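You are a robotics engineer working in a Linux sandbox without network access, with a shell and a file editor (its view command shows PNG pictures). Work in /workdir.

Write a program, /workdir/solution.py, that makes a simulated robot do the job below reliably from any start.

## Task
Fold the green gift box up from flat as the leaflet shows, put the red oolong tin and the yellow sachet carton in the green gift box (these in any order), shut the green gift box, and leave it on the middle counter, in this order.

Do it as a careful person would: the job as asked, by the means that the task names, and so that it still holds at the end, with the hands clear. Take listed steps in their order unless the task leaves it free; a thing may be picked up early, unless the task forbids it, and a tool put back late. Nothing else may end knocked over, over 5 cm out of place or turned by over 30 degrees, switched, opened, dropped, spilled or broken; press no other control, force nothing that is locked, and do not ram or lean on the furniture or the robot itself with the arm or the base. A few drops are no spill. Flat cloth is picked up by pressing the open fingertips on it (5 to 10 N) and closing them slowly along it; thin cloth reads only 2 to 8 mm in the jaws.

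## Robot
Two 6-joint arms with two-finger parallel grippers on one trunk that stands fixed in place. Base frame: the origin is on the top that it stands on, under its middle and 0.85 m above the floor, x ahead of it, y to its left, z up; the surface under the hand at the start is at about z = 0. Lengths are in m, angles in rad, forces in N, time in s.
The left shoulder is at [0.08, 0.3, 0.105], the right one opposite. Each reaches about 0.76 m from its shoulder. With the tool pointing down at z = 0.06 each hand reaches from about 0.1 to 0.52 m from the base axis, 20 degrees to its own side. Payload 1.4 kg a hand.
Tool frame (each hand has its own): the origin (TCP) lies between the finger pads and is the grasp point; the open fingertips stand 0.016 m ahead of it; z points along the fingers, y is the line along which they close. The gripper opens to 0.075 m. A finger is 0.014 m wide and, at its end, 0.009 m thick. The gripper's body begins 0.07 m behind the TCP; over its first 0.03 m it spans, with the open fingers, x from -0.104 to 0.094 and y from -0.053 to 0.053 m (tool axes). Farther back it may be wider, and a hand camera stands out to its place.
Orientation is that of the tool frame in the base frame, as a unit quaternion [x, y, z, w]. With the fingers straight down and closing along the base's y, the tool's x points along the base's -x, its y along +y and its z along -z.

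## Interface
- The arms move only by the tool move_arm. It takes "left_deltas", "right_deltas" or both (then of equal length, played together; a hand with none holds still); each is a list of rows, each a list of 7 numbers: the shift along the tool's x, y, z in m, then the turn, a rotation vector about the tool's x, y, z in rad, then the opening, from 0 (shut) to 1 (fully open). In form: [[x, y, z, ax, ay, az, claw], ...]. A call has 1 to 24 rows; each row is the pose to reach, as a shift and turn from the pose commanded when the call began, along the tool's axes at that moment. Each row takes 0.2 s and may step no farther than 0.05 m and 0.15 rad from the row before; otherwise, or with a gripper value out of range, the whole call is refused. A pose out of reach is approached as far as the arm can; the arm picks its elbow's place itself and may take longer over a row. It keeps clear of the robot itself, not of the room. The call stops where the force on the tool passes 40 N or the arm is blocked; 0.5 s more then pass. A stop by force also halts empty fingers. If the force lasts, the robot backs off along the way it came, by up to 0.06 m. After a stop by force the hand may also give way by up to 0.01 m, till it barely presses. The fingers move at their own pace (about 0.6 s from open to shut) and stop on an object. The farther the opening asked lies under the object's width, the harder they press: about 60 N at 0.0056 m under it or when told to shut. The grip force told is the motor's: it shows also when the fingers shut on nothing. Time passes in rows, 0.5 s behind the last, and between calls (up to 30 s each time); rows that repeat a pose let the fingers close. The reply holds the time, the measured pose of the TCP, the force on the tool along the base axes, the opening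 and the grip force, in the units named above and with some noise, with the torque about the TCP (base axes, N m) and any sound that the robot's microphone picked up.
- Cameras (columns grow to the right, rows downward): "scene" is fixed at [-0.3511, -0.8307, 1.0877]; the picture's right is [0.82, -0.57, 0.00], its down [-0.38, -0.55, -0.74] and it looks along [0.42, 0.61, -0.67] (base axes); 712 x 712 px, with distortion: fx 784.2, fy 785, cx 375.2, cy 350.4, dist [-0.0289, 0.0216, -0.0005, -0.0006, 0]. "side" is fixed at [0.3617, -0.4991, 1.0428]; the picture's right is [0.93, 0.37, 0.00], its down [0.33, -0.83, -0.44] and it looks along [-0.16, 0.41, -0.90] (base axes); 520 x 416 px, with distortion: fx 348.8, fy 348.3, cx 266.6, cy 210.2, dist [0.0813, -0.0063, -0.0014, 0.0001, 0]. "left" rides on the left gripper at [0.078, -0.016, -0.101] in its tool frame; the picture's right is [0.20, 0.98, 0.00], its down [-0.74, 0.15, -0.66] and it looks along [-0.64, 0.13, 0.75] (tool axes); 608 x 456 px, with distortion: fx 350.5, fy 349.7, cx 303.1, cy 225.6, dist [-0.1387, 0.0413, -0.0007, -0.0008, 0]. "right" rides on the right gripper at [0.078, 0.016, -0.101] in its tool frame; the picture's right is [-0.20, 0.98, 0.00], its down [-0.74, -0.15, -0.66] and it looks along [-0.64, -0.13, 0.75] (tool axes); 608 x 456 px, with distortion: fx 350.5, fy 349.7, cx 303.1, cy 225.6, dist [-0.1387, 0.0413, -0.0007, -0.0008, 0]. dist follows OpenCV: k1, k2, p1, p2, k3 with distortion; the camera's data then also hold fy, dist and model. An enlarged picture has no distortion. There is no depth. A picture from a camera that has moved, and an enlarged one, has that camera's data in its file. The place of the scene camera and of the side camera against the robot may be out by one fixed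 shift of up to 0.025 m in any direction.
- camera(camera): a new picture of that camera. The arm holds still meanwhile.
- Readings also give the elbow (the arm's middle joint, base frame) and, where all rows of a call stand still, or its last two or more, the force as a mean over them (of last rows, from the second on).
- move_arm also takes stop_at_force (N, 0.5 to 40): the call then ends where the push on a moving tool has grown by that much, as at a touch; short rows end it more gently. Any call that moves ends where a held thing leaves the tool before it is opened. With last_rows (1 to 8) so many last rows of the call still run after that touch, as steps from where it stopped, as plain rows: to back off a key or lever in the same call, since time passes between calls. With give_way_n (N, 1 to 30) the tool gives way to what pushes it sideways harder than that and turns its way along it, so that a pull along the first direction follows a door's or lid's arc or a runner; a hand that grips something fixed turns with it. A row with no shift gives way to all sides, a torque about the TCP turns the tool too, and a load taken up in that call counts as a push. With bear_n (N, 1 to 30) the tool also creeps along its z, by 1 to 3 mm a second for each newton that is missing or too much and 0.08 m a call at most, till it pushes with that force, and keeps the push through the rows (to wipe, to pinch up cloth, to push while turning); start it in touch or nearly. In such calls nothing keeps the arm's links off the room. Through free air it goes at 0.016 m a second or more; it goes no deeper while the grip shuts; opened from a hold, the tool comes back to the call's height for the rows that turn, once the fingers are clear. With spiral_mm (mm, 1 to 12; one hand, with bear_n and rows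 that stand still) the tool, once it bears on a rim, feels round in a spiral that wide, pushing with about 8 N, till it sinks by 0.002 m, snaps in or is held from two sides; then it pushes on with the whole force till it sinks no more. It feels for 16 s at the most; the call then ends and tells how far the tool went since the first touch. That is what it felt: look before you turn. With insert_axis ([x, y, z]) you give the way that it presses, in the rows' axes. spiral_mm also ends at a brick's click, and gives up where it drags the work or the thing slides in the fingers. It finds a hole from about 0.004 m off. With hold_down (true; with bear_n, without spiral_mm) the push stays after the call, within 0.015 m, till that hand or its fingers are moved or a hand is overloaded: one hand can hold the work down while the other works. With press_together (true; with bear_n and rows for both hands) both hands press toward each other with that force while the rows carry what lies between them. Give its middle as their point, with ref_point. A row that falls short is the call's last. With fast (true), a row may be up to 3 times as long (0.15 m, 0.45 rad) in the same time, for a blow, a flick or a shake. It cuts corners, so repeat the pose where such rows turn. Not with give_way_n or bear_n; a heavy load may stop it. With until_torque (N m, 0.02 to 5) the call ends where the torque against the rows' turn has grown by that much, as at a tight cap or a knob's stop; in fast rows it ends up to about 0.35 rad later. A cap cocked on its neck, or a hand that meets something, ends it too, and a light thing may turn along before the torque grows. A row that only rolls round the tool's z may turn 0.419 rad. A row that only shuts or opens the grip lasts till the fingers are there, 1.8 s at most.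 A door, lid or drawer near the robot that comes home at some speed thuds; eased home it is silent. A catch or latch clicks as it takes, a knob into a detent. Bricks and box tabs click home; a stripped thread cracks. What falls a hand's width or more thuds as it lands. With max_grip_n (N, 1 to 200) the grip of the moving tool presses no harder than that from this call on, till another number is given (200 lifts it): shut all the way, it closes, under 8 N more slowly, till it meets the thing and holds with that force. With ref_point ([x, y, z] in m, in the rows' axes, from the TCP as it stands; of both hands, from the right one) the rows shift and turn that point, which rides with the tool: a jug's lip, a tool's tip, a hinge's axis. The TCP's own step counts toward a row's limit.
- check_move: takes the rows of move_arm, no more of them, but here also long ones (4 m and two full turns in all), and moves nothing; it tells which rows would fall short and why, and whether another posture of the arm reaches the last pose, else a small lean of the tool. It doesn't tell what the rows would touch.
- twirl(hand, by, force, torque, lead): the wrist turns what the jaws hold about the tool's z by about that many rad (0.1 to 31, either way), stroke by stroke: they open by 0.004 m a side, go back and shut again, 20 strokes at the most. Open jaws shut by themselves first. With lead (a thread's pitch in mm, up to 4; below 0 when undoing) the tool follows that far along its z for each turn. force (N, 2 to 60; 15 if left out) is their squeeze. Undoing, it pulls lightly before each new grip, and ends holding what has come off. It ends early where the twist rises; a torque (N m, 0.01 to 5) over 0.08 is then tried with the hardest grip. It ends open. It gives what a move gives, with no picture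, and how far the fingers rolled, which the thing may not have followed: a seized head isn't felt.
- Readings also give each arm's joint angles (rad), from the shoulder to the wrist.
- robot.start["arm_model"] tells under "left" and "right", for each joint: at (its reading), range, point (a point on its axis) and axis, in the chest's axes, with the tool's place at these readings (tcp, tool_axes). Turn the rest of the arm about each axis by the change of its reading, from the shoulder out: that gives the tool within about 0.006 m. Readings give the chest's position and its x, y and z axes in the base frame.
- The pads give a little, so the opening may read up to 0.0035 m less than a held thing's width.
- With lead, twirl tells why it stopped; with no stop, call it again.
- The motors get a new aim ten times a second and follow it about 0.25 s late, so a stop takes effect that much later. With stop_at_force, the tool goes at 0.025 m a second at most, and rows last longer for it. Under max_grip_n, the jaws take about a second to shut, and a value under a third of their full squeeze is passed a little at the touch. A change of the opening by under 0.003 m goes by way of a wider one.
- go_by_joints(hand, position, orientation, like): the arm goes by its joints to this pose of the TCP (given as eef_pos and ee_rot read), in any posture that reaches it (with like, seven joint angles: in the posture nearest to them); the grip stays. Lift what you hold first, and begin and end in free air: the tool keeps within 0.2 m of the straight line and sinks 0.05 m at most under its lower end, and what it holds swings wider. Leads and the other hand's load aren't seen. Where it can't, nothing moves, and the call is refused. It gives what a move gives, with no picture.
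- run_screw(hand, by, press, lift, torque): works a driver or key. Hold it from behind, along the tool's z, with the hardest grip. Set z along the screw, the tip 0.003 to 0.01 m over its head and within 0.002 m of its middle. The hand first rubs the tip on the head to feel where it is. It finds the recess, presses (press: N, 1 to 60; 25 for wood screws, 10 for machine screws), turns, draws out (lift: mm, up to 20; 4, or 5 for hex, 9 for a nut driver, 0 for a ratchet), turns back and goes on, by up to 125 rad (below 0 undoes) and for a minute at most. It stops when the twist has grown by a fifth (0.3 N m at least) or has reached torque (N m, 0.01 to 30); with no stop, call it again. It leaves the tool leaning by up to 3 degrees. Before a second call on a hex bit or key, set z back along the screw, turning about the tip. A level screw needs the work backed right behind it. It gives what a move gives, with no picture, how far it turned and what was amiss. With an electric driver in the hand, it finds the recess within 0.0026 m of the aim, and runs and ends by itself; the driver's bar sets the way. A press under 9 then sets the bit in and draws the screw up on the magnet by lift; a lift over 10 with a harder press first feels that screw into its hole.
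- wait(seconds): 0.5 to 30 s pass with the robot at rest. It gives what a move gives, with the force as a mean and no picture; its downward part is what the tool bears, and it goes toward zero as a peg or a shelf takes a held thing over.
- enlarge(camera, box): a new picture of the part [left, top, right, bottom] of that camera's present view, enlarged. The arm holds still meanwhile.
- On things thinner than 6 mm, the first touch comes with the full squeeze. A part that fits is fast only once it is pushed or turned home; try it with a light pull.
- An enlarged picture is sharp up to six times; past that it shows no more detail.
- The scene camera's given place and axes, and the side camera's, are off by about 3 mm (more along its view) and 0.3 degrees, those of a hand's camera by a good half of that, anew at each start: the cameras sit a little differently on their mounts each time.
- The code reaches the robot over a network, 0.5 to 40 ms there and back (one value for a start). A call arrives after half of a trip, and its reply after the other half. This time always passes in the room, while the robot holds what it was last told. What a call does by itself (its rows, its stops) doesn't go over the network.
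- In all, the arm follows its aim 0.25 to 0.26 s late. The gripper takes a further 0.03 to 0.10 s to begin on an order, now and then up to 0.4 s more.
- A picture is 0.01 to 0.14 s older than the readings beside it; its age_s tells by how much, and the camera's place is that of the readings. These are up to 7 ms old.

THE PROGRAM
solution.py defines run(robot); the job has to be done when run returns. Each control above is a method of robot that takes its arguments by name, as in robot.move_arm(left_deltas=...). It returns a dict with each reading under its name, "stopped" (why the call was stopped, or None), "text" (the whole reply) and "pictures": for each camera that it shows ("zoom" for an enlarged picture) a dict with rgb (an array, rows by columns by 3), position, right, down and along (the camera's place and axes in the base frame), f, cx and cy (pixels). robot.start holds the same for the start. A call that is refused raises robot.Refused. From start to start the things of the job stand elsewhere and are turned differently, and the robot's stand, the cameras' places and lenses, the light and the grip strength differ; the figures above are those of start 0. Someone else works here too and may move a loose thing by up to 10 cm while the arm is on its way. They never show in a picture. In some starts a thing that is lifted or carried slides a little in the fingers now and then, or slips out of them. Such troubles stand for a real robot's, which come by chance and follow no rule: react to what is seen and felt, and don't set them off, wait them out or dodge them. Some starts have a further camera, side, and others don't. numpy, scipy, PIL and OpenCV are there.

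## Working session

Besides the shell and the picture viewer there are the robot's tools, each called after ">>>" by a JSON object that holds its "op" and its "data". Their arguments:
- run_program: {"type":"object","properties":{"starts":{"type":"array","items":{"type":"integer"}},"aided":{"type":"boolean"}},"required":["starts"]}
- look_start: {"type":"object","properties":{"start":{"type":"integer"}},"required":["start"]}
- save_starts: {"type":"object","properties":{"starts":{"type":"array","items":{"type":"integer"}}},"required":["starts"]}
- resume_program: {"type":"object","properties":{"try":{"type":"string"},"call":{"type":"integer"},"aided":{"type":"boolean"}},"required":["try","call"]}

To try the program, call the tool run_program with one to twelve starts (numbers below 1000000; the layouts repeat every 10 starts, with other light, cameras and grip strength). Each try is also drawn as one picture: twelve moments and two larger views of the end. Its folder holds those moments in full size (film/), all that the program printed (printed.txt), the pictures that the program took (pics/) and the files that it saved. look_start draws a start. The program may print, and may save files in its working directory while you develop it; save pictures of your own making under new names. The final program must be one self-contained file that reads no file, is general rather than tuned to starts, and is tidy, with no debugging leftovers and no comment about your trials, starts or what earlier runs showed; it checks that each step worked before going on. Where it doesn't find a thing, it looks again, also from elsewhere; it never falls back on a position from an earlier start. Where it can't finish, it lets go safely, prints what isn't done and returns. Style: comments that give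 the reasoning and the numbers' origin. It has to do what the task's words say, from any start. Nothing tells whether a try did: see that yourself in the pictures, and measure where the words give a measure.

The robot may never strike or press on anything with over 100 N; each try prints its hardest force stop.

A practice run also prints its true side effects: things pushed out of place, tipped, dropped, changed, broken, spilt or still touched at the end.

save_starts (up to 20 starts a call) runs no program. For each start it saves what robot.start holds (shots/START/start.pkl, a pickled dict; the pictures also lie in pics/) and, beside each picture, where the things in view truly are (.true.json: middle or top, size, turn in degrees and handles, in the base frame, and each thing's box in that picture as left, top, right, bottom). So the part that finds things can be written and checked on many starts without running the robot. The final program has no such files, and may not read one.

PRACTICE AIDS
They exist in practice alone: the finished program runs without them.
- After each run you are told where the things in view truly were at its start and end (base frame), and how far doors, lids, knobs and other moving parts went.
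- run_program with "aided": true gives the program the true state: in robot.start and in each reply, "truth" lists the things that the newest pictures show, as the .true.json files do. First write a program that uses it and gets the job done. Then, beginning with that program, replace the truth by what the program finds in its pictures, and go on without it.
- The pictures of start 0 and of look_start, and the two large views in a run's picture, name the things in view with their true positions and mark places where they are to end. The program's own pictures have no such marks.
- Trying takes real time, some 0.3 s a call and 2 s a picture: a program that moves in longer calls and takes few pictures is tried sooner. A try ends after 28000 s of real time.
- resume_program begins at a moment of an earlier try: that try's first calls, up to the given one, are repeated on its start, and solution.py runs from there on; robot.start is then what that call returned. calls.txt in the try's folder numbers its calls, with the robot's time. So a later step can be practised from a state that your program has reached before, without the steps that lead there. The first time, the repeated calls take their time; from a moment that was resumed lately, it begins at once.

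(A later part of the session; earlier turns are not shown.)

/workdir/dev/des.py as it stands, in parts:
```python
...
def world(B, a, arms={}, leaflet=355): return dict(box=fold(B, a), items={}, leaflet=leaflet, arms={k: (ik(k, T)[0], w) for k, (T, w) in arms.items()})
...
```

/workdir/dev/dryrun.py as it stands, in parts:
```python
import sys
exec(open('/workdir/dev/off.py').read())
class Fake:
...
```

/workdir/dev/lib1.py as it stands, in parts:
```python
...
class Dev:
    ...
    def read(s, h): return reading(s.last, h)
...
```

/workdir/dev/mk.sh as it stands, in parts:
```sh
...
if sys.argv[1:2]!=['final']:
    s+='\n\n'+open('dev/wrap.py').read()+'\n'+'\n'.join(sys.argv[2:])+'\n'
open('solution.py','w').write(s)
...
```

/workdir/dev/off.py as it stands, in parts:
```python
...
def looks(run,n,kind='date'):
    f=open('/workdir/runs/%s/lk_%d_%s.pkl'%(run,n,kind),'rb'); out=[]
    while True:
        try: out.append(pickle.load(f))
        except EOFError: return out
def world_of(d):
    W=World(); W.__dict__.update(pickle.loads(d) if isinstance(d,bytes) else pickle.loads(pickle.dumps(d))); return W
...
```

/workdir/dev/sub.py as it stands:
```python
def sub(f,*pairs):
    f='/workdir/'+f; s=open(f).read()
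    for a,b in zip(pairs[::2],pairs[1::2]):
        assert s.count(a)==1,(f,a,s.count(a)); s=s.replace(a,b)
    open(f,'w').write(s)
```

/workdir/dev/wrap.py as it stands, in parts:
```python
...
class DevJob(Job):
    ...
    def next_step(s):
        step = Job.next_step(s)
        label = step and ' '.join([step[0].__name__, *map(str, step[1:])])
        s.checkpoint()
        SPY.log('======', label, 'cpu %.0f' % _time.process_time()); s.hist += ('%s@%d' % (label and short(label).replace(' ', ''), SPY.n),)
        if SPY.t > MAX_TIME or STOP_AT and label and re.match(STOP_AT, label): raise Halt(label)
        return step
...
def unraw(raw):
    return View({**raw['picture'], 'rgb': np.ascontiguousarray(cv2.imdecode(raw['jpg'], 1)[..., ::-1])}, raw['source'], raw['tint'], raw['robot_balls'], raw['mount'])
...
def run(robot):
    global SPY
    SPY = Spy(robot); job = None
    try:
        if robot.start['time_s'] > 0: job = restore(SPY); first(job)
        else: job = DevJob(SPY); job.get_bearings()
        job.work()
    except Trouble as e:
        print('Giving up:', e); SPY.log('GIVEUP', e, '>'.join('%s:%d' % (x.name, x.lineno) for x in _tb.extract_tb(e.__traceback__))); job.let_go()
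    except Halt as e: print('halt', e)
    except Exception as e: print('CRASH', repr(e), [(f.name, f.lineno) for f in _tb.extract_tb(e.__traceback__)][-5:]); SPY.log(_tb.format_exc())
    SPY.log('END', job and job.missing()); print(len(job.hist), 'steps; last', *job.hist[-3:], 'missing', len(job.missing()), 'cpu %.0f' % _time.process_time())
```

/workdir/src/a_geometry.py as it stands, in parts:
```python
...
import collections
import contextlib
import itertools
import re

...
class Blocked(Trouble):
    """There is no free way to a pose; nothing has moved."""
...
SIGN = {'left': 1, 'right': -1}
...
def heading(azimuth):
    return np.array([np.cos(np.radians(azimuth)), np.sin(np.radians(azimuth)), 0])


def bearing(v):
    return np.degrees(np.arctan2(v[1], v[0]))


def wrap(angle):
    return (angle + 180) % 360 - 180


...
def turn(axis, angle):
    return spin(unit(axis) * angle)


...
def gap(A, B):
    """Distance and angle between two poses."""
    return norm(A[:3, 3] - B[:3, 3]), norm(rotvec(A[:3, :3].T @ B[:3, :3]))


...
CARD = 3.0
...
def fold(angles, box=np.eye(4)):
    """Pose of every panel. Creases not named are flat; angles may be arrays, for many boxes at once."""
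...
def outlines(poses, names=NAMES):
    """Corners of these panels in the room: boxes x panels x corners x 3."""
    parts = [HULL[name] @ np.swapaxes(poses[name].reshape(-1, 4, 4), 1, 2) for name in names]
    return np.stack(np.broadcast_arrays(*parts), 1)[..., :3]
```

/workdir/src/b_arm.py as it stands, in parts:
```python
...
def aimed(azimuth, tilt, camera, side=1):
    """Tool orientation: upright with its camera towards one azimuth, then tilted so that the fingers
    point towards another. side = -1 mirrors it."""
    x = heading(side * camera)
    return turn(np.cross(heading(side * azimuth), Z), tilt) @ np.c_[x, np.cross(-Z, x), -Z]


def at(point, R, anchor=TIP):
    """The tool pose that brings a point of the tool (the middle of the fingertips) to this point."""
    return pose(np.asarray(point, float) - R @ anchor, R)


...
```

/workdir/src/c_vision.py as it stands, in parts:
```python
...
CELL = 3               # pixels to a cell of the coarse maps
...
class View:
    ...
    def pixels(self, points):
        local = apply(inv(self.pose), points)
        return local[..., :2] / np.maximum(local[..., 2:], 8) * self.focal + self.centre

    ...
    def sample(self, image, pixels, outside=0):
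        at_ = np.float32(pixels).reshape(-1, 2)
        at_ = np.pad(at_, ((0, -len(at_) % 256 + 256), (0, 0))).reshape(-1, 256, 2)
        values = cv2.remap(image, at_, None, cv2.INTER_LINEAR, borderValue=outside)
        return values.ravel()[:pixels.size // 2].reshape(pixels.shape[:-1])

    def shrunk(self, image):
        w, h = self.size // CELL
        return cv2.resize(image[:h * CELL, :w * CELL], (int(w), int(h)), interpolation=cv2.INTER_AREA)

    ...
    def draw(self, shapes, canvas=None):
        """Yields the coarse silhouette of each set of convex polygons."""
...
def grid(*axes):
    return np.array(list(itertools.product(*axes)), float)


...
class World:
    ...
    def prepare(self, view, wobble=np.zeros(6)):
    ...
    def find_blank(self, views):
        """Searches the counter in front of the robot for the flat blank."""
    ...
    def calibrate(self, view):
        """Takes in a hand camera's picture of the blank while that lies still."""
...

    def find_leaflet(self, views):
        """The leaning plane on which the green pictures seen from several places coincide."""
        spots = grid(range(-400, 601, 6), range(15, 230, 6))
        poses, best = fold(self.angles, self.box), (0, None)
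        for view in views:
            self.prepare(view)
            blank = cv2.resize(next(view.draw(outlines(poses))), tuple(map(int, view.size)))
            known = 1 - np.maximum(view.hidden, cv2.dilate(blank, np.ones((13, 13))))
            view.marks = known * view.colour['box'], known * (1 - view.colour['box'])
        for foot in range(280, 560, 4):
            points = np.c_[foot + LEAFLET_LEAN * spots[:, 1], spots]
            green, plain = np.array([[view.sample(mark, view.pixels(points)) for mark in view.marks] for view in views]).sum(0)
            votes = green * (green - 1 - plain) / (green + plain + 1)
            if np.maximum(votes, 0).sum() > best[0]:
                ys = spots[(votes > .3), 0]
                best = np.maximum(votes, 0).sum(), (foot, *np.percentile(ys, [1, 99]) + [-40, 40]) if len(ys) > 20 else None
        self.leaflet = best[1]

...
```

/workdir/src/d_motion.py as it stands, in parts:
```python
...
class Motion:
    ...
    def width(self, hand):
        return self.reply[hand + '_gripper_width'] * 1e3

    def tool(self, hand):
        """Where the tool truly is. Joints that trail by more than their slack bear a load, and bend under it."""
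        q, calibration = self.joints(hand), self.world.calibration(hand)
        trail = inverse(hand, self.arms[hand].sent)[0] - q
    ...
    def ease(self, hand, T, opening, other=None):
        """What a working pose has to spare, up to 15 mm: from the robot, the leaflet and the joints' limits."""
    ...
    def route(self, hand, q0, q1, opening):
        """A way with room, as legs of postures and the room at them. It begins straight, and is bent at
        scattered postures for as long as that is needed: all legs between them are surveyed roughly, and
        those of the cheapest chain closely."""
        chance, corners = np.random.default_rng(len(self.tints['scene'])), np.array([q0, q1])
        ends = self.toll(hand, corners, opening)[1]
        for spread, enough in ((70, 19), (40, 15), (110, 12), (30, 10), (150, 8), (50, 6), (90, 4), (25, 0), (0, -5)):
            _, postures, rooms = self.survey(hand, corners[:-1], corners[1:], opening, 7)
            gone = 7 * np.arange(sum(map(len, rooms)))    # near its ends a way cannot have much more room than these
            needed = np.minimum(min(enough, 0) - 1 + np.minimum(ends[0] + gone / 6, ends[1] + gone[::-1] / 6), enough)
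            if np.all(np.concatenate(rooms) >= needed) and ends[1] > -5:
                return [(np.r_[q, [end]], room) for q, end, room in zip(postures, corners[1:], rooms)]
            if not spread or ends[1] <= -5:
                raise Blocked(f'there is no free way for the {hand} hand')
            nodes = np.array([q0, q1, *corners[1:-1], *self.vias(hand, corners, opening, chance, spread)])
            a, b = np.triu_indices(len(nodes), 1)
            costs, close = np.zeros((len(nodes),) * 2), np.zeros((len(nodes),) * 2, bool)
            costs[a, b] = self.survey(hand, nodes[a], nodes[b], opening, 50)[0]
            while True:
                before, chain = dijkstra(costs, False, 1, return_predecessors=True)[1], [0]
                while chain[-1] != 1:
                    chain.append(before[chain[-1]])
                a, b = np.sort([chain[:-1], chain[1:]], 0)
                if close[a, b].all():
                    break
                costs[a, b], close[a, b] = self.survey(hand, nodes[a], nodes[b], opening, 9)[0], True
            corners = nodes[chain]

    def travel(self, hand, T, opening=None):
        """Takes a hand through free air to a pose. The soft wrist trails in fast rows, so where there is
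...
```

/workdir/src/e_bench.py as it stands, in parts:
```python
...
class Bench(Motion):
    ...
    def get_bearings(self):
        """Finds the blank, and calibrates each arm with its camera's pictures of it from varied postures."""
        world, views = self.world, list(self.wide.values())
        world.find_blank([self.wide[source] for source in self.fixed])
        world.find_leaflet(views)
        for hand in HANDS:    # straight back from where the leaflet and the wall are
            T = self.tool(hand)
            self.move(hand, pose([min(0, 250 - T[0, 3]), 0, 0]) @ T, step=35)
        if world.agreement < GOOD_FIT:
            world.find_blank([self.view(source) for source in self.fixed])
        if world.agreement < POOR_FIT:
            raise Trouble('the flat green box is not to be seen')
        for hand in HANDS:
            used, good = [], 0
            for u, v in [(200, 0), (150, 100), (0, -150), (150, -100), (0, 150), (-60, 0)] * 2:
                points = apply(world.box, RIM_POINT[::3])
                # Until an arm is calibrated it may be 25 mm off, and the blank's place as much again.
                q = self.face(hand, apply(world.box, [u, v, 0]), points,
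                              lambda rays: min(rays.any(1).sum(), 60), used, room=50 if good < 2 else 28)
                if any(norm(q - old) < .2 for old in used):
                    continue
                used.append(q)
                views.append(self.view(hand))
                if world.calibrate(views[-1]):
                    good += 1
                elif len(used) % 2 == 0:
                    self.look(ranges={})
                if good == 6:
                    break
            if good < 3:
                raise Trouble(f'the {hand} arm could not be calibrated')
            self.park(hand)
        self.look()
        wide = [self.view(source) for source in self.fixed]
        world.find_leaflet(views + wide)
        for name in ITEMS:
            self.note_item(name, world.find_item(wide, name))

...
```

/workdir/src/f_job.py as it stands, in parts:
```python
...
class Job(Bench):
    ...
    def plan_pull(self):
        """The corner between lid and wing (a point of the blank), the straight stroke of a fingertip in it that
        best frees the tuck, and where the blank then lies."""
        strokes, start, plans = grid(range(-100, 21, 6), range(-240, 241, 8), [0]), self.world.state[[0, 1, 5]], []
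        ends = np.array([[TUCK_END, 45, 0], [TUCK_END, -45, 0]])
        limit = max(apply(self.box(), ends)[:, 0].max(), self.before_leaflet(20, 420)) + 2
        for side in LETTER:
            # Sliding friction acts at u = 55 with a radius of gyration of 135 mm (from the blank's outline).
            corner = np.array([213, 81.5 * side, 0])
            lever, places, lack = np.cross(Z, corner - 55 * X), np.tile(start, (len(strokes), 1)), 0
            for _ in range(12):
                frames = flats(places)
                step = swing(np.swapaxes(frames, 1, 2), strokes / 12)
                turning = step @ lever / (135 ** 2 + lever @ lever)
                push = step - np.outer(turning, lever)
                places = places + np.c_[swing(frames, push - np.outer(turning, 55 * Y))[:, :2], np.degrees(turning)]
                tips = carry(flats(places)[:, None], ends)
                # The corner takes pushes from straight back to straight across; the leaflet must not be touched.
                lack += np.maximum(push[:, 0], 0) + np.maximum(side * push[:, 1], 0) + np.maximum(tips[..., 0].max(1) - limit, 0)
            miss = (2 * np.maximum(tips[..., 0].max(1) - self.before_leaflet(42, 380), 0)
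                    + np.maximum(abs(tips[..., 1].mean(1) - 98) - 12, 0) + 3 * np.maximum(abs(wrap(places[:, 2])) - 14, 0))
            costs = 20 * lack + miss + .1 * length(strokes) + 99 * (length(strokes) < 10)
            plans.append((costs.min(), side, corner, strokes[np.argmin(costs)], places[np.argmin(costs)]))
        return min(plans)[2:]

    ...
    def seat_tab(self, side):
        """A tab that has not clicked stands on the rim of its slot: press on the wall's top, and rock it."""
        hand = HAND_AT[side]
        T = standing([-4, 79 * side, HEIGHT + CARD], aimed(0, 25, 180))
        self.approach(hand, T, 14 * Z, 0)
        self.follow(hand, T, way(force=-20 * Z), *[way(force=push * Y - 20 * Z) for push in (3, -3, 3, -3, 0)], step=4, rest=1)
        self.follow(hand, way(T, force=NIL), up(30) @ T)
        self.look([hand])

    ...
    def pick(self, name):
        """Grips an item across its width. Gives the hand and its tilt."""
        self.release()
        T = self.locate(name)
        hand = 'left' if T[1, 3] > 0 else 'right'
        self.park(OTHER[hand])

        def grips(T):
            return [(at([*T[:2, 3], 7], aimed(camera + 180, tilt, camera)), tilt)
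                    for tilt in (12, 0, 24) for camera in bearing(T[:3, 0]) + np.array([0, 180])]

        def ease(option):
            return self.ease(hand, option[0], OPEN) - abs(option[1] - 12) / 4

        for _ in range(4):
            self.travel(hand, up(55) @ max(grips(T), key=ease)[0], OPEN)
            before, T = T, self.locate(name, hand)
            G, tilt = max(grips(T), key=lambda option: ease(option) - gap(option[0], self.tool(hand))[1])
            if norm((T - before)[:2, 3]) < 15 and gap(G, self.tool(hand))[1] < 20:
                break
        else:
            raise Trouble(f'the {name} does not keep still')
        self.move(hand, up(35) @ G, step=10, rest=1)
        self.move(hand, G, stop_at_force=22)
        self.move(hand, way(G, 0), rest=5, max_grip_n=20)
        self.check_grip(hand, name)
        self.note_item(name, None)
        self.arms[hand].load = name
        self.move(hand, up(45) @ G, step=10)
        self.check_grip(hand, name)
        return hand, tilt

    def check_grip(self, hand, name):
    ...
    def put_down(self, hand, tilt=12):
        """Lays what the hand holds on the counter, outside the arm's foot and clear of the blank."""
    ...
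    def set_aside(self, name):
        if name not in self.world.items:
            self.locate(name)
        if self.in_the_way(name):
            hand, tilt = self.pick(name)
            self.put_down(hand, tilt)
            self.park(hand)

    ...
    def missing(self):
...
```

```bash
cd /workdir; python3 - <<'E'
import sys; sys.path.insert(0,'/workdir/dev')
from sub import sub
sub('src/d_motion.py',"            if np.all(np.concatenate(rooms) >= needed) and ends[1] > -5:\n","            if ends[1] < -15:\n                break\n            if np.all(np.concatenate(rooms) >= needed):\n",
"""            if not spread or ends[1] <= -5:
                raise Blocked(f'there is no free way for the {hand} hand')
""","","""            corners = nodes[chain]
""","""            corners = nodes[chain]
        raise Blocked(f'there is no free way for the {hand} hand')
""","(25, 0), (0, -5)):","(25, 0), (25, -5)):")
sub('src/f_job.py',"HEIGHT + CARD], aimed(0, 25, 180))","HEIGHT + CARD], turn(X, -25 * side) @ aimed(0, 30, 180))",
'''"""Grips an item across its width. Gives the hand and its tilt."""''','''"""Grips an item across its width. Gives the hand, its tilt, and how far off the middle it grips (towards its camera)."""''',
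"""            return [(at([*T[:2, 3], 7], aimed(camera + 180, tilt, camera)), tilt)
                    for tilt in (12, 0, 24) for camera in bearing(T[:3, 0]) + np.array([0, 180])]
""","""            return [(at([*T[:2, 3], 7] + off * heading(camera), aimed(camera + 180, tilt, camera)), tilt, off)
                    for tilt, camera, off in grid((12, 0, 24), bearing(T[:3, 0]) + np.array([0, 180]), (0, -18, 18))]
""","- abs(option[1] - 12) / 4","- abs(option[1] - 12) / 4 - abs(option[2]) / 3",
"G, tilt = max(grips(T), key=lambda option: ease(option) - gap(option[0], self.tool(hand))[1])","G, tilt, off = max(grips(T), key=lambda option: ease(option) - gap(option[0], self.tool(hand))[1])",
"        return hand, tilt\n","        return hand, tilt, off\n",
"""            hand, tilt = self.pick(name)
            self.put_down(hand, tilt)""","""            hand, tilt, _ = self.pick(name)
            self.put_down(hand, tilt)""",
"""        hand, tilt = self.pick(name)
        side = SIGN[hand]
        G = at([7, -4 * side, 35],""","""        hand, tilt, off = self.pick(name)
        side = SIGN[hand]
        G = at([7, (off - 4) * side, 35],""")
E
for i in 0 1 2 3 4 5 6 7 8 9; do echo $i; done | OMP_NUM_THREADS=1 xargs -P2 -I{} sh -c 'python3 dev/dryrun.py {} > /tmp/dry{}.txt 2>&1'; grep -h "pull_back\|TROUBLE\|total\|Error\|lift_tuck\|set_aside" /tmp/dry?.txt | cut -c1-180
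```

```text
0 set_aside carton | 19s 10c 0p cpu1.4 [97, 134, -6] Wr:carton=-5 
0 lift_tuck | 30s 15c 9p cpu3.9 [97, 134, -6] Tr:other_arm=8 
0 lift_tuck | 15s 7c 6p cpu0.7 [97, 134, -6]  
0 total 791 s 325 calls 202 pics
1 set_aside carton | 15s 10c 0p cpu1.2 [147, 45, -32] Wr:carton=-5 
1 pull_back | 17s 7c 6p cpu3.4 [88, 148, -12]  
1 lift_tuck | 28s 15c 9p cpu4.9 [88, 148, -12] Tr:other_arm=2 Wr:other_arm=1 
1 lift_tuck | 15s 7c 6p cpu0.8 [88, 148, -12]  
1 total 798 s 333 calls 208 pics
2 set_aside carton | 17s 10c 0p cpu1.2 [115, 104, 1] Wr:carton=-5 
2 pull_back | 9s 5c 6p cpu1.6 [92, 91, 0]  
2 lift_tuck | 27s 15c 9p cpu1.8 [92, 91, 0]  
2 lift_tuck | 15s 7c 6p cpu0.6 [92, 91, 0]  
2 total 808 s 335 calls 208 pics
3 set_aside carton | 15s 10c 0p cpu1.1 [133, 41, 6] Wr:carton=-5 
3 pull_back | 12s 6c 6p cpu3.2 [86, 60, 7]  
3 lift_tuck | 28s 15c 9p cpu2.1 [86, 60, 7]  
3 lift_tuck | 15s 7c 6p cpu0.7 [86, 60, 7]  
3 total 783 s 329 calls 208 pics
4 set_aside carton | 17s 10c 0p cpu0.7 [108, 108, -2] Wr:carton=-5 
4 lift_tuck | 31s 15c 9p cpu1.9 [108, 108, -2] Wl:leaflet=5 
4 lift_tuck | 16s 7c 6p cpu0.6 [108, 108, -2]  
4 total 789 s 326 calls 202 pics
5 set_aside carton | 22s 11c 0p cpu0.8 [139, 29, -3] Wr:carton=-5 
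5 pull_back | 12s 5c 6p cpu1.6 [93, 61, 6]  
5 lift_tuck | 28s 15c 9p cpu1.2 [93, 61, 6]  
5 lift_tuck | 15s 7c 6p cpu0.3 [93, 61, 6]  
5 total 795 s 333 calls 208 pics
6 set_aside carton | 24s 11c 0p cpu1.0 [122, 132, 13] Tr:leaflet=-10 Wr:carton=-5 Wr:leaflet=-21 
6 pull_back | 9s 5c 6p cpu0.7 [91, 97, 2]  
6 lift_tuck | 31s 15c 9p cpu1.2 [91, 97, 2]  
6 lift_tuck | 14s 7c 6p cpu0.3 [91, 97, 2]  
6 total 808 s 334 calls 208 pics
7 set_aside carton | 17s 10c 0p cpu0.6 [96, 127, 2] Wr:carton=-5 
7 pull_back | 9s 5c 6p cpu0.7 [92, 120, -3]  
7 lift_tuck | 34s 16c 9p cpu1.8 [92, 120, -3]  
7 lift_tuck | 15s 7c 6p cpu0.3 [92, 120, -3]  
7 total 792 s 330 calls 208 pics
8 set_aside carton | 20s 10c 0p cpu0.6 [64, 150, 10] Wr:carton=-5 
8 pull_back | 10s 5c 6p cpu0.9 [43, 121, -4]  
8 lift_tuck | 34s 16c 9p cpu1.9 [43, 121, -4]  
8 lift_tuck | 15s 7c 6p cpu0.4 [43, 121, -4]  
8 total 815 s 331 calls 208 pics
9 set_aside tin | 19s 10c 0p cpu0.6 [133, 69, -12] Wl:tin=-5 
9 set_aside carton | 16s 10c 0p cpu0.6 [133, 69, -12] Wr:carton=-5 Wr:leaflet=5 
9 pull_back | 14s 6c 6p cpu1.5 [95, 105, -4]  
9 lift_tuck | 28s 15c 9p cpu1.4 [95, 105, -4]  
9 lift_tuck | 15s 7c 6p cpu0.3 [95, 105, -4]  
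9 total 819 s 343 calls 208 pics
```

```bash
cd /workdir; python3 - <<'E'
import sys; sys.path.insert(0,'/workdir/dev')
from sub import sub
sub('src/f_job.py',"+ 3 * np.maximum(abs(wrap(places[:, 2])) - 14, 0))","+ 3 * np.maximum(abs(wrap(places[:, 2])) - 14, 0))\n            miss += .8 * abs(wrap(places[:, 2]))")
sub('src/c_vision.py','''    def find_leaflet(self, views):
        """The leaning plane on which the green pictures seen from several places coincide."""
        spots = grid(range(-400, 601, 6), range(15, 230, 6))
        poses, best = fold(self.angles, self.box), (0, None)
        for view in views:
            self.prepare(view)
            blank = cv2.resize(next(view.draw(outlines(poses))), tuple(map(int, view.size)))
            known = 1 - np.maximum(view.hidden, cv2.dilate(blank, np.ones((13, 13))))
            view.marks = known * view.colour['box'], known * (1 - view.colour['box'])
        for foot''','''    def beyond_blank(self, view):
        """A light copy of a view that holds only where it is green, and where not, apart from blank and robot."""
        self.prepare(view)
        blank = cv2.dilate(next(view.draw(outlines(fold(self.angles, self.box)))), np.ones((5, 5)))
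        known, green = 1 - np.maximum(view.shrunk(view.hidden), blank), view.shrunk(view.colour['box'])
        light = copy.copy(view)
        light.colour, light.chroma, light.hidden = [known * green, known * (1 - green)], None, None
        return light

    def find_leaflet(self, views):
        """The leaning plane on which the green pictures seen from several places coincide."""
        spots, best = grid(range(-400, 601, 6), range(15, 230, 6)), (0, None)
        for view in views:
            view.pose = self.camera(view, self.state)
        for foot''',
"[[view.sample(mark, view.pixels(points)) for mark in view.marks] for view in views]).sum(0)","[[view.sample(part, (view.pixels(points) - 1) / CELL) for part in view.colour]\n                                     for view in views]).sum(0)")
sub('src/a_geometry.py',"import contextlib\n","import contextlib\nimport copy\n")
sub('src/e_bench.py',"""        world, views = self.world, list(self.wide.values())
        world.find_blank([self.wide[source] for source in self.fixed])
        world.find_leaflet(views)
""","""        world = self.world
        world.find_blank([self.wide[source] for source in self.fixed])
        views = [world.beyond_blank(view) for view in self.wide.values()]
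        world.find_leaflet(views)
""","""                views.append(self.view(hand))
                if world.calibrate(views[-1]):
                    good += 1
""","""                view = self.view(hand)
                if world.calibrate(view):
                    views.append(world.beyond_blank(view))
                    good += 1
""","world.find_leaflet(views + wide)","world.find_leaflet(views + [world.beyond_blank(view) for view in wide])")
sub('dev/wrap.py',"cpu %.0f' % _time.process_time())\n","cpu %.0f' % _time.process_time(), 'MB', __import__('resource').getrusage(0).ru_maxrss // 1024)\n") if False else None
s=open('dev/wrap.py').read()
s=s.replace("'missing', len(job.missing()), 'cpu %.0f' % _time.process_time())","'missing', len(job.missing()), 'cpu %.0f' % _time.process_time(), 'MB', __import__('resource').getrusage(0).ru_maxrss // 1024)")
open('dev/wrap.py','w').write(s)
E
cat > /tmp/l1.py <<'E'
exec(open('/workdir/dev/off.py').read())
for run in ('084_start0','084_start1','084_start3','084_start9'):
    for f in sorted(glob.glob('/workdir/runs/%s/lk_*_flet.pkl'%run),key=lambda f:int(f.split('_')[-2])):
        L=looks(run,int(f.split('_')[-2]),'flet')[0]; W=world_of(L['before']); W.find_leaflet([W.beyond_blank(unraw(r)) for r in L['views']])
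        print(run,W.leaflet and np.round(W.leaflet),np.round(L['after']['leaflet'] or 0),[(t['centre'][0]*1e3-96.5,t['centre'][1]*1e3-210,t['centre'][1]*1e3+210) for n,t in L['truth'].items() if 'leaflet' in n])
import resource; print(resource.getrusage(0).ru_maxrss//1024)
E
OMP_NUM_THREADS=1 python3 /tmp/l1.py; free -m; du -sh runs; df -h /workdir | tail -1
```

```text
084_start0 [412.   4. 384.] [416.   4. 384.] [(404.5, -26.0, 394.0)]
084_start0 [408. -32. 394.] [412. -32. 402.] [(404.5, -26.0, 394.0)]
084_start1 [440.  31. 342.] [428. -38. 348.] []
084_start1 [ 412. -116.  306.] [ 412. -116.  312.] [(405.5, -102.0, 318.0)]
084_start3 [412.  64. 324.] [412.  58. 326.] [(401.5, -91.0, 329.0)]
084_start3 [412. -98. 324.] [ 412. -104.  330.] [(401.5, -91.0, 329.0)]
084_start9 [416. -74. 306.] [420. -68. 318.] [(407.5, -93.0, 327.0)]
084_start9 [ 420. -104.  318.] [ 420. -110.  324.] [(407.5, -93.0, 327.0)]
194
               total        used        free      shared  buff/cache   available
Mem:            3987         378        3471          13         359        3608
Swap:              0           0           0
1.2G	runs
/dev/vda        252G  2.7G   79G   4% /
```

>>> {"op": "run_program", "data": {"starts": [100,101,102,103,104,105,106,107,108,109], "aided": true}}

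```text
start 100: the program ran to its end; ended at 879 s after 494 calls; force stops 2, the hardest at 46 N; side effects: none; picture: runs/085_start100/film.png
truly, at the start (base frame, m): green gift box middle [0.097, 0.134, 0.002], turned -96.0 degrees; red oolong tin middle [0.303, 0.415, 0.009], turned 27.0 degrees; green gift box inside top [0.101, 0.134, 0.003], turned -96.0 degrees; yellow sachet carton middle [0.279, -0.076, 0.009], turned -88.0 degrees; middle counter top [0.23, 0.12, 0.0], turned -90.0 degrees; gift box leaflet middle [0.501, 0.184, 0.133], turned -90.0 degrees; green gift box left lid wing middle [0.268, 0.211, 0.002], turned to 0.0 degrees (shut 90.0, open 0.0); green gift box tuck flap middle [0.335, 0.11, 0.002], turned to -0.0 degrees (shut 90.0, open 0.0); green gift box left back ear middle [0.187, 0.228, 0.002], turned to 0.0 degrees (shut 90.0, open 0.0); green gift box lid middle [0.258, 0.118, 0.002], turned to -0.0 degrees (shut 90.0, open 0.0); green gift box back wall middle [0.179, 0.126, 0.002], turned to -0.0 degrees (shut 90.0, open 0.0); green gift box left inner wall middle [0.115, 0.314, 0.002], turned to -0.0 degrees (shut 90.0, open 0.0); green gift box left wall top middle [0.112, 0.281, 0.002], turned to -0.0 degrees (shut 90.0, open 0.0); green gift box left outer wall middle [0.108, 0.247, 0.002], turned to -0.0 degrees (shut 90.0, open 0.0); green gift box right lid wing middle [0.249, 0.024, 0.002], turned to 0.0 degrees (shut 90.0, open 0.0); white cutlery holder middle [0.444, -0.588, 0.317], turned -88.0 degrees
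truly, at the end (base frame, m): green gift box middle [0.245, -0.032, 0.002], turned -90.0 degrees; red oolong tin middle [0.303, 0.415, 0.009], turned 27.0 degrees; green gift box inside top [0.249, -0.032, 0.003], turned -90.0 degrees; yellow sachet carton middle [0.264, -0.404, 0.009], turned -179.0 degrees; middle counter top [0.23, 0.12, 0.0], turned -90.0 degrees; green gift box right inner wall middle [0.245, -0.213, 0.003], turned to 0.3 degrees (shut 90.0, open 0.0); green gift box right lid wing middle [0.309, -0.127, 0.112], turned to 0.5 degrees (shut 90.0, open 0.0); green gift box right wall top middle [0.245, -0.18, 0.002], turned to 0.6 degrees (shut 90.0, open 0.0); green gift box right back ear middle [0.304, -0.134, 0.03], turned to -11.9 degrees (shut 90.0, open 0.0); gift box leaflet middle [0.501, 0.184, 0.133], turned -90.0 degrees; green gift box right outer wall middle [0.245, -0.146, 0.002], turned to 0.5 degrees (shut 90.0, open 0.0); green gift box left wall top middle [0.245, 0.09, 0.053], turned to 20.2 degrees (shut 90.0, open 0.0); green gift box left lid wing middle [0.309, 0.062, 0.112], turned to 0.0 degrees (shut 90.0, open 0.0); green gift box left inner wall middle [0.245, 0.068, 0.074], turned to 70.5 degrees (shut 90.0, open 0.0); green gift box right front ear middle [0.189, -0.135, 0.03], turned to -0.8 degrees (shut 90.0, open 0.0); green gift box left outer wall middle [0.245, 0.07, 0.026], turned to 51.3 degrees (shut 90.0, open 0.0)
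truly, parts that move: green gift box left lid wing turns from 90 (shut) to 0 (open) degrees: 0 at the start, -0.2 to 0.3 on the way, 0 at the end; green gift box tuck flap turns from 90 (shut) to 0 (open) degrees: -0 at the start, -0 to 93.8 on the way, 43.1 at the end; green gift box left back ear turns from 90 (shut) to 0 (open) degrees: 0 at the start, -28.6 to 143.2 on the way, 84.9 at the end; green gift box lid turns from 90 (shut) to 0 (open) degrees: -0 at the start, -2.9 to 11.2 on the way, -0.9 at the end; green gift box back wall turns from 90 (shut) to 0 (open) degrees: -0 at the start, -0.1 to 148.6 on the way, 84 at the end; green gift box left inner wall turns from 90 (shut) to 0 (open) degrees: -0 at the start, -7.2 to 123.5 on the way, 70.5 at the end; green gift box left wall top turns from 90 (shut) to 0 (open) degrees: -0 at the start, -11 to 99 on the way, 20.2 at the end; green gift box left outer wall turns from 90 (shut) to 0 (open) degrees: -0 at the start, -1 to 90.5 on the way, 51.3 at the end
roll_side 1: stopped in row 6 (left hand): the force on the tool passed its limit at 41 N (the readings are from after the stop); the commanded pose is now the measured one
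roll_side 1: stopped in row 6 (left hand): the force on the tool passed its limit at 46 N (the readings are from after the stop); the commanded pose is now the measured one
Giving up: no way on from roll_side 1
24 steps; last ! roll_side1@461 roll_side1@488 missing 4 cpu 136 MB 231

start 101: the program ran to its end; ended at 714 s after 410 calls; force stops 0; side effects: gift box front is still touched; picture: runs/085_start101/film.png
truly, at the start (base frame, m): green gift box middle [0.147, 0.045, 0.002], turned -122.0 degrees; red oolong tin middle [0.187, 0.395, 0.009], turned -172.0 degrees; green gift box inside top [0.15, 0.043, 0.003], turned -122.0 degrees; yellow sachet carton middle [0.318, -0.242, 0.009], turned 147.0 degrees; middle counter top [0.23, 0.02, 0.0], turned -90.0 degrees; green gift box tuck flap middle [0.349, -0.082, 0.002], turned to -0.0 degrees (shut 90.0, open 0.0); green gift box right lid wing middle [0.234, -0.121, 0.002], turned to 0.0 degrees (shut 90.0, open 0.0); green gift box left inner wall middle [0.243, 0.198, 0.002], turned to -0.0 degrees (shut 90.0, open 0.0); green gift box lid middle [0.285, -0.042, 0.002], turned to -0.0 degrees (shut 90.0, open 0.0); green gift box left wall top middle [0.226, 0.17, 0.002], turned to -0.0 degrees (shut 90.0, open 0.0); green gift box left front ear middle [0.133, 0.175, 0.002], turned to -0.0 degrees (shut 90.0, open 0.0); green gift box left outer wall middle [0.208, 0.141, 0.002], turned to -0.0 degrees (shut 90.0, open 0.0); green gift box right back ear middle [0.161, -0.085, 0.002], turned to 0.0 degrees (shut 90.0, open 0.0); green gift box left lid wing middle [0.335, 0.038, 0.002], turned to 0.0 degrees (shut 90.0, open 0.0); green gift box back wall middle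 [0.217, 0.001, 0.002], turned to -0.0 degrees (shut 90.0, open 0.0); green gift box left back ear middle [0.27, 0.089, 0.002], turned to 0.0 degrees (shut 90.0, open 0.0)
truly, at the end (base frame, m): green gift box middle [0.259, -0.036, 0.002], turned -91.0 degrees; red oolong tin middle [0.187, 0.395, 0.009], turned -172.0 degrees; green gift box inside top [0.263, -0.036, 0.003], turned -91.0 degrees; yellow sachet carton middle [0.273, -0.398, 0.009], turned 151.0 degrees; middle counter top [0.23, 0.02, 0.0], turned -90.0 degrees; green gift box right front ear middle [0.203, -0.137, 0.031], turned to -5.6 degrees (shut 90.0, open 0.0); green gift box front wall middle [0.207, -0.035, 0.032], turned to 88.0 degrees (shut 90.0, open 0.0); green gift box right outer wall middle [0.257, -0.15, 0.003], turned to 0.6 degrees (shut 90.0, open 0.0); green gift box right wall top middle [0.256, -0.183, 0.003], turned to 0.8 degrees (shut 90.0, open 0.0); green gift box right back ear middle [0.32, -0.139, 0.029], turned to -9.9 degrees (shut 90.0, open 0.0); green gift box back wall middle [0.319, -0.037, 0.031], turned to 74.2 degrees (shut 90.0, open 0.0); green gift box left front ear middle [0.231, 0.048, 0.031], turned to 83.2 degrees (shut 90.0, open 0.0); green gift box right inner wall middle [0.256, -0.216, 0.004], turned to 0.6 degrees (shut 90.0, open 0.0); green gift box right lid wing middle [0.338, -0.131, 0.109], turned to 0.2 degrees (shut 90.0, open 0.0); green gift box lid middle [0.34, -0.037, 0.109], turned to 0.7 degrees (shut 90.0, open 0.0); green gift box left back ear middle [0.298, 0.046, 0.036], turned to 83.2 degrees (shut 90.0, open 0.0)
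truly, parts that move: green gift box tuck flap turns from 90 (shut) to 0 (open) degrees: -0 at the start, -0 to 91.5 on the way, 51.3 at the end; green gift box right lid wing turns from 90 (shut) to 0 (open) degrees: 0 at the start, -0.4 to 0.3 on the way, 0.2 at the end; green gift box left inner wall turns from 90 (shut) to 0 (open) degrees: -0 at the start, -7.2 to 14.8 on the way, 1.3 at the end; green gift box lid turns from 90 (shut) to 0 (open) degrees: -0 at the start, -0 to 11.2 on the way, 0.7 at the end; green gift box left wall top turns from 90 (shut) to 0 (open) degrees: -0 at the start, -0 to 67.9 on the way, 21.2 at the end; green gift box left front ear turns from 90 (shut) to 0 (open) degrees: -0 at the start, -17.5 to 137.2 on the way, 83.2 at the end; green gift box left outer wall turns from 90 (shut) to 0 (open) degrees: -0 at the start, -0.9 to 85.3 on the way, 43.8 at the end; green gift box right back ear turns from 90 (shut) to 0 (open) degrees: 0 at the start, -25.2 to 0.5 on the way, -9.9 at the end
raise_lid: right hand out of reach, approached as far as the arm can: row 4 (row 4: the arm would meet the other arm; short by 0.005 m and 0.017 rad)
set_back_upright 1: there is no free way for the left hand
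set_back_upright 1: there is no free way for the left hand
set_back_upright 1: there is no free way for the left hand
halt too many troubles
22 steps; last ! set_B_upright1@400 ! missing 4 cpu 110 MB 231

start 102: the program ran to its end; ended at 662 s after 385 calls; force stops 0; side effects: gift box front is still touched; picture: runs/085_start102/film.png
truly, at the start (base frame, m): green gift box middle [0.115, 0.104, 0.002], turned -89.0 degrees; red oolong tin middle [0.262, 0.338, 0.009], turned 163.0 degrees; green gift box inside top [0.119, 0.104, 0.003], turned -89.0 degrees; yellow sachet carton middle [0.218, -0.121, 0.009], turned -13.0 degrees; middle counter top [0.23, 0.02, 0.0], turned -90.0 degrees; green gift box left lid wing middle [0.276, 0.201, 0.002], turned to 0.0 degrees (shut 90.0, open 0.0); gift box leaflet middle [0.498, 0.1, 0.133], turned -90.0 degrees; green gift box tuck flap middle [0.354, 0.108, 0.002], turned to -0.0 degrees (shut 90.0, open 0.0); green gift box left back ear middle [0.194, 0.208, 0.002], turned to 0.0 degrees (shut 90.0, open 0.0); green gift box lid middle [0.278, 0.107, 0.002], turned to -0.0 degrees (shut 90.0, open 0.0); green gift box back wall middle [0.198, 0.105, 0.002], turned to -0.0 degrees (shut 90.0, open 0.0); green gift box left inner wall middle [0.112, 0.284, 0.002], turned to -0.0 degrees (shut 90.0, open 0.0); green gift box left wall top middle [0.113, 0.251, 0.002], turned to -0.0 degrees (shut 90.0, open 0.0); green gift box left outer wall middle [0.113, 0.218, 0.002], turned to -0.0 degrees (shut 90.0, open 0.0); green gift box right lid wing middle [0.28, 0.013, 0.002], turned to 0.0 degrees (shut 90.0, open 0.0); green gift box right inner wall middle [0.119, -0.077, 0.002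], turned to -0.0 degrees (shut 90.0, open 0.0)
truly, at the end (base frame, m): green gift box middle [0.26, -0.039, 0.002], turned -92.0 degrees; red oolong tin middle [0.262, 0.338, 0.009], turned 163.0 degrees; green gift box inside top [0.264, -0.04, 0.003], turned -92.0 degrees; yellow sachet carton middle [0.266, -0.404, 0.009], turned -30.0 degrees; middle counter top [0.23, 0.02, 0.0], turned -90.0 degrees; green gift box right front ear middle [0.203, -0.14, 0.031], turned to -1.2 degrees (shut 90.0, open 0.0); green gift box front wall middle [0.207, -0.038, 0.032], turned to 87.1 degrees (shut 90.0, open 0.0); green gift box right outer wall middle [0.257, -0.153, 0.002], turned to 0.5 degrees (shut 90.0, open 0.0); green gift box right wall top middle [0.255, -0.187, 0.002], turned to 0.8 degrees (shut 90.0, open 0.0); green gift box right back ear middle [0.32, -0.143, 0.029], turned to -12.3 degrees (shut 90.0, open 0.0); green gift box back wall middle [0.319, -0.041, 0.031], turned to 75.9 degrees (shut 90.0, open 0.0); green gift box left front ear middle [0.232, 0.044, 0.032], turned to 82.2 degrees (shut 90.0, open 0.0); green gift box right inner wall middle [0.254, -0.22, 0.003], turned to 0.7 degrees (shut 90.0, open 0.0); green gift box right lid wing middle [0.335, -0.136, 0.109], turned to 0.7 degrees (shut 90.0, open 0.0); green gift box lid middle [0.338, -0.042, 0.109], turned to 0.4 degrees (shut 90.0, open 0.0); green gift box left back ear middle [0.3, 0.042, 0.035], turned to 82.9 degrees (shut 90.0, open 0.0)
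truly, parts that move: green gift box left lid wing turns from 90 (shut) to 0 (open) degrees: 0 at the start, -0.8 to 0.2 on the way, -0.7 at the end; green gift box tuck flap turns from 90 (shut) to 0 (open) degrees: -0 at the start, -0 to 89.7 on the way, 49.5 at the end; green gift box left back ear turns from 90 (shut) to 0 (open) degrees: 0 at the start, -29.1 to 142.7 on the way, 82.9 at the end; green gift box lid turns from 90 (shut) to 0 (open) degrees: -0 at the start, -0 to 11 on the way, 0.4 at the end; green gift box back wall turns from 90 (shut) to 0 (open) degrees: -0 at the start, -0.1 to 148.8 on the way, 75.9 at the end; green gift box left inner wall turns from 90 (shut) to 0 (open) degrees: -0 at the start, -7.1 to 15 on the way, 1.3 at the end; green gift box left wall top turns from 90 (shut) to 0 (open) degrees: -0 at the start, -0 to 71.2 on the way, 23.7 at the end; green gift box left outer wall turns from 90 (shut) to 0 (open) degrees: -0 at the start, -0.7 to 85.5 on the way, 42.7 at the end
set_back_upright 1: there is no free way for the left hand
set_back_upright 1: there is no free way for the left hand
set_back_upright 1: there is no free way for the left hand
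set_back_upright 1: there is no free way for the left hand
halt too many troubles
20 steps; last ! set_B_upright1@375 ! missing 4 cpu 104 MB 232

start 103: the program ran to its end; ended at 883 s after 520 calls; force stops 1, the hardest at 44 N; side effects: none; picture: runs/085_start103/film.png
truly, at the start (base frame, m): green gift box middle [0.133, 0.041, 0.002], turned -84.0 degrees; red oolong tin middle [0.328, 0.323, 0.009], turned -174.0 degrees; green gift box inside top [0.137, 0.041, 0.003], turned -84.0 degrees; yellow sachet carton middle [0.315, -0.208, 0.009], turned -25.0 degrees; middle counter top [0.23, 0.02, 0.0], turned -90.0 degrees; gift box leaflet middle [0.498, 0.119, 0.133], turned -90.0 degrees; green gift box left lid wing middle [0.284, 0.152, 0.002], turned to 0.0 degrees (shut 90.0, open 0.0); green gift box tuck flap middle [0.371, 0.067, 0.002], turned to -0.0 degrees (shut 90.0, open 0.0); green gift box left back ear middle [0.202, 0.152, 0.002], turned to 0.0 degrees (shut 90.0, open 0.0); green gift box lid middle [0.294, 0.059, 0.002], turned to -0.0 degrees (shut 90.0, open 0.0); green gift box right lid wing middle [0.305, -0.035, 0.002], turned to 0.0 degrees (shut 90.0, open 0.0); green gift box right inner wall middle [0.153, -0.139, 0.002], turned to -0.0 degrees (shut 90.0, open 0.0); green gift box left inner wall middle [0.113, 0.221, 0.002], turned to -0.0 degrees (shut 90.0, open 0.0); green gift box left wall top middle [0.117, 0.188, 0.002], turned to -0.0 degrees (shut 90.0, open 0.0); green gift box back wall middle [0.215, 0.05, 0.002], turned to -0.0 degrees (shut 90.0, open 0.0); green gift box left outer wall middle [0.12, 0.154, 0.002], turned to -0.0 degrees (shut 90.0, open 0.0)
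truly, at the end (base frame, m): green gift box middle [0.233, -0.041, 0.003], turned -90.0 degrees; red oolong tin middle [0.328, 0.323, 0.009], turned -174.0 degrees; green gift box inside top [0.237, -0.041, 0.004], turned -90.0 degrees; yellow sachet carton middle [0.249, -0.405, 0.009], turned 0.0 degrees; middle counter top [0.23, 0.02, 0.0], turned -90.0 degrees; green gift box right inner wall middle [0.234, -0.222, 0.002], turned to 0.7 degrees (shut 90.0, open 0.0); green gift box right lid wing middle [0.288, -0.134, 0.115], turned to 0.1 degrees (shut 90.0, open 0.0); green gift box right back ear middle [0.291, -0.142, 0.033], turned to -12.8 degrees (shut 90.0, open 0.0); green gift box right wall top middle [0.234, -0.189, 0.002], turned to 0.8 degrees (shut 90.0, open 0.0); green gift box right outer wall middle [0.233, -0.155, 0.003], turned to -2.4 degrees (shut 90.0, open 0.0); green gift box left wall top middle [0.233, 0.083, 0.051], turned to 21.6 degrees (shut 90.0, open 0.0); green gift box right front ear middle [0.178, -0.143, 0.033], turned to -0.9 degrees (shut 90.0, open 0.0); green gift box left lid wing middle [0.287, 0.055, 0.112], turned to -0.2 degrees (shut 90.0, open 0.0); green gift box left inner wall middle [0.233, 0.061, 0.073], turned to 70.5 degrees (shut 90.0, open 0.0); green gift box left outer wall middle [0.233, 0.062, 0.025], turned to 50.4 degrees (shut 90.0, open 0.0); gift box leaflet middle [0.498, 0.119, 0.133], turned -90.0 degrees
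truly, parts that move: green gift box left lid wing turns from 90 (shut) to 0 (open) degrees: 0 at the start, -0.7 to 0.2 on the way, -0.2 at the end; green gift box tuck flap turns from 90 (shut) to 0 (open) degrees: -0 at the start, -0 to 89.6 on the way, 45.7 at the end; green gift box left back ear turns from 90 (shut) to 0 (open) degrees: 0 at the start, -30.3 to 143.8 on the way, 84.9 at the end; green gift box lid turns from 90 (shut) to 0 (open) degrees: -0 at the start, -1.4 to 11.3 on the way, 0.5 at the end; green gift box right lid wing turns from 90 (shut) to 0 (open) degrees: 0 at the start, 0 to 0.3 on the way, 0.1 at the end; green gift box right inner wall turns from 90 (shut) to 0 (open) degrees: -0 at the start, -0 to 10.2 on the way, 0.7 at the end; green gift box left inner wall turns from 90 (shut) to 0 (open) degrees: -0 at the start, -7 to 122.3 on the way, 70.5 at the end; green gift box left wall top turns from 90 (shut) to 0 (open) degrees: -0 at the start, -1.9 to 99 on the way, 21.6 at the end
roll_side 1: stopped in row 8 (left hand): the force on the tool passed its limit at 44 N (the readings are from after the stop); the commanded pose is now the measured one
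Giving up: no way on from roll_side 1
26 steps; last roll_side1@483 set_B_upright1@500 roll_side1@512 missing 4 cpu 124 MB 228

start 104: the program ran to its end; ended at 672 s after 387 calls; force stops 0; side effects: gift box front is still touched; picture: runs/085_start104/film.png
truly, at the start (base frame, m): green gift box middle [0.108, 0.108, 0.002], turned -92.0 degrees; red oolong tin middle [0.233, 0.341, 0.009], turned 123.0 degrees; green gift box inside top [0.112, 0.108, 0.003], turned -92.0 degrees; yellow sachet carton middle [0.248, -0.098, 0.009], turned -125.0 degrees; middle counter top [0.23, 0.02, 0.0], turned -90.0 degrees; gift box leaflet middle [0.502, 0.128, 0.133], turned -90.0 degrees; green gift box left lid wing middle [0.273, 0.197, 0.002], turned to 0.0 degrees (shut 90.0, open 0.0); green gift box tuck flap middle [0.347, 0.101, 0.002], turned to -0.0 degrees (shut 90.0, open 0.0); green gift box left back ear middle [0.191, 0.208, 0.002], turned to 0.0 degrees (shut 90.0, open 0.0); green gift box lid middle [0.27, 0.103, 0.002], turned to -0.0 degrees (shut 90.0, open 0.0); green gift box back wall middle [0.19, 0.105, 0.002], turned to -0.0 degrees (shut 90.0, open 0.0); green gift box left inner wall middle [0.113, 0.289, 0.002], turned to -0.0 degrees (shut 90.0, open 0.0); green gift box left wall top middle [0.112, 0.256, 0.002], turned to -0.0 degrees (shut 90.0, open 0.0); green gift box left outer wall middle [0.111, 0.222, 0.002], turned to -0.0 degrees (shut 90.0, open 0.0); green gift box right lid wing middle [0.267, 0.009, 0.002], turned to 0.0 degrees (shut 90.0, open 0.0); green gift box right back ear middle [0.185, 0.003, 0.002], turned to 0.0 degrees (shut 90.0, open 0.0)
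truly, at the end (base frame, m): green gift box middle [0.259, -0.042, 0.002], turned -91.0 degrees; red oolong tin middle [0.233, 0.341, 0.009], turned 123.0 degrees; green gift box inside top [0.263, -0.042, 0.003], turned -91.0 degrees; yellow sachet carton middle [0.272, -0.405, 0.009], turned 153.0 degrees; middle counter top [0.23, 0.02, 0.0], turned -90.0 degrees; green gift box right front ear middle [0.203, -0.143, 0.031], turned to -1.1 degrees (shut 90.0, open 0.0); green gift box front wall middle [0.206, -0.041, 0.032], turned to 87.6 degrees (shut 90.0, open 0.0); green gift box right outer wall middle [0.256, -0.156, 0.002], turned to 0.4 degrees (shut 90.0, open 0.0); green gift box right wall top middle [0.256, -0.19, 0.002], turned to 0.8 degrees (shut 90.0, open 0.0); green gift box right back ear middle [0.32, -0.145, 0.028], turned to -10.3 degrees (shut 90.0, open 0.0); green gift box back wall middle [0.319, -0.043, 0.031], turned to 74.5 degrees (shut 90.0, open 0.0); green gift box left front ear middle [0.23, 0.042, 0.032], turned to 82.7 degrees (shut 90.0, open 0.0); green gift box right inner wall middle [0.255, -0.223, 0.003], turned to 0.5 degrees (shut 90.0, open 0.0); green gift box right lid wing middle [0.337, -0.138, 0.109], turned to 0.7 degrees (shut 90.0, open 0.0); green gift box lid middle [0.339, -0.044, 0.109], turned to 0.7 degrees (shut 90.0, open 0.0); green gift box left back ear middle [0.298, 0.04, 0.036], turned to 83.1 degrees (shut 90.0, open 0.0)
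truly, parts that move: green gift box left lid wing turns from 90 (shut) to 0 (open) degrees: 0 at the start, -0.6 to 0.2 on the way, -0.6 at the end; green gift box tuck flap turns from 90 (shut) to 0 (open) degrees: -0 at the start, -0 to 89.2 on the way, 50.3 at the end; green gift box left back ear turns from 90 (shut) to 0 (open) degrees: 0 at the start, -26.2 to 143 on the way, 83.1 at the end; green gift box lid turns from 90 (shut) to 0 (open) degrees: -0 at the start, -0.1 to 11.5 on the way, 0.7 at the end; green gift box back wall turns from 90 (shut) to 0 (open) degrees: -0 at the start, -0.1 to 147.4 on the way, 74.5 at the end; green gift box left inner wall turns from 90 (shut) to 0 (open) degrees: -0 at the start, -7.8 to 15 on the way, 1.3 at the end; green gift box left wall top turns from 90 (shut) to 0 (open) degrees: -0 at the start, -0 to 68.2 on the way, 21.2 at the end; green gift box left outer wall turns from 90 (shut) to 0 (open) degrees: -0 at the start, -0.9 to 85.7 on the way, 42.8 at the end
set_back_upright 1: there is no free way for the left hand
set_back_upright 1: there is no free way for the left hand
set_back_upright 1: there is no free way for the left hand
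set_back_upright 1: there is no free way for the left hand
halt too many troubles
19 steps; last ! set_B_upright1@377 ! missing 4 cpu 103 MB 229

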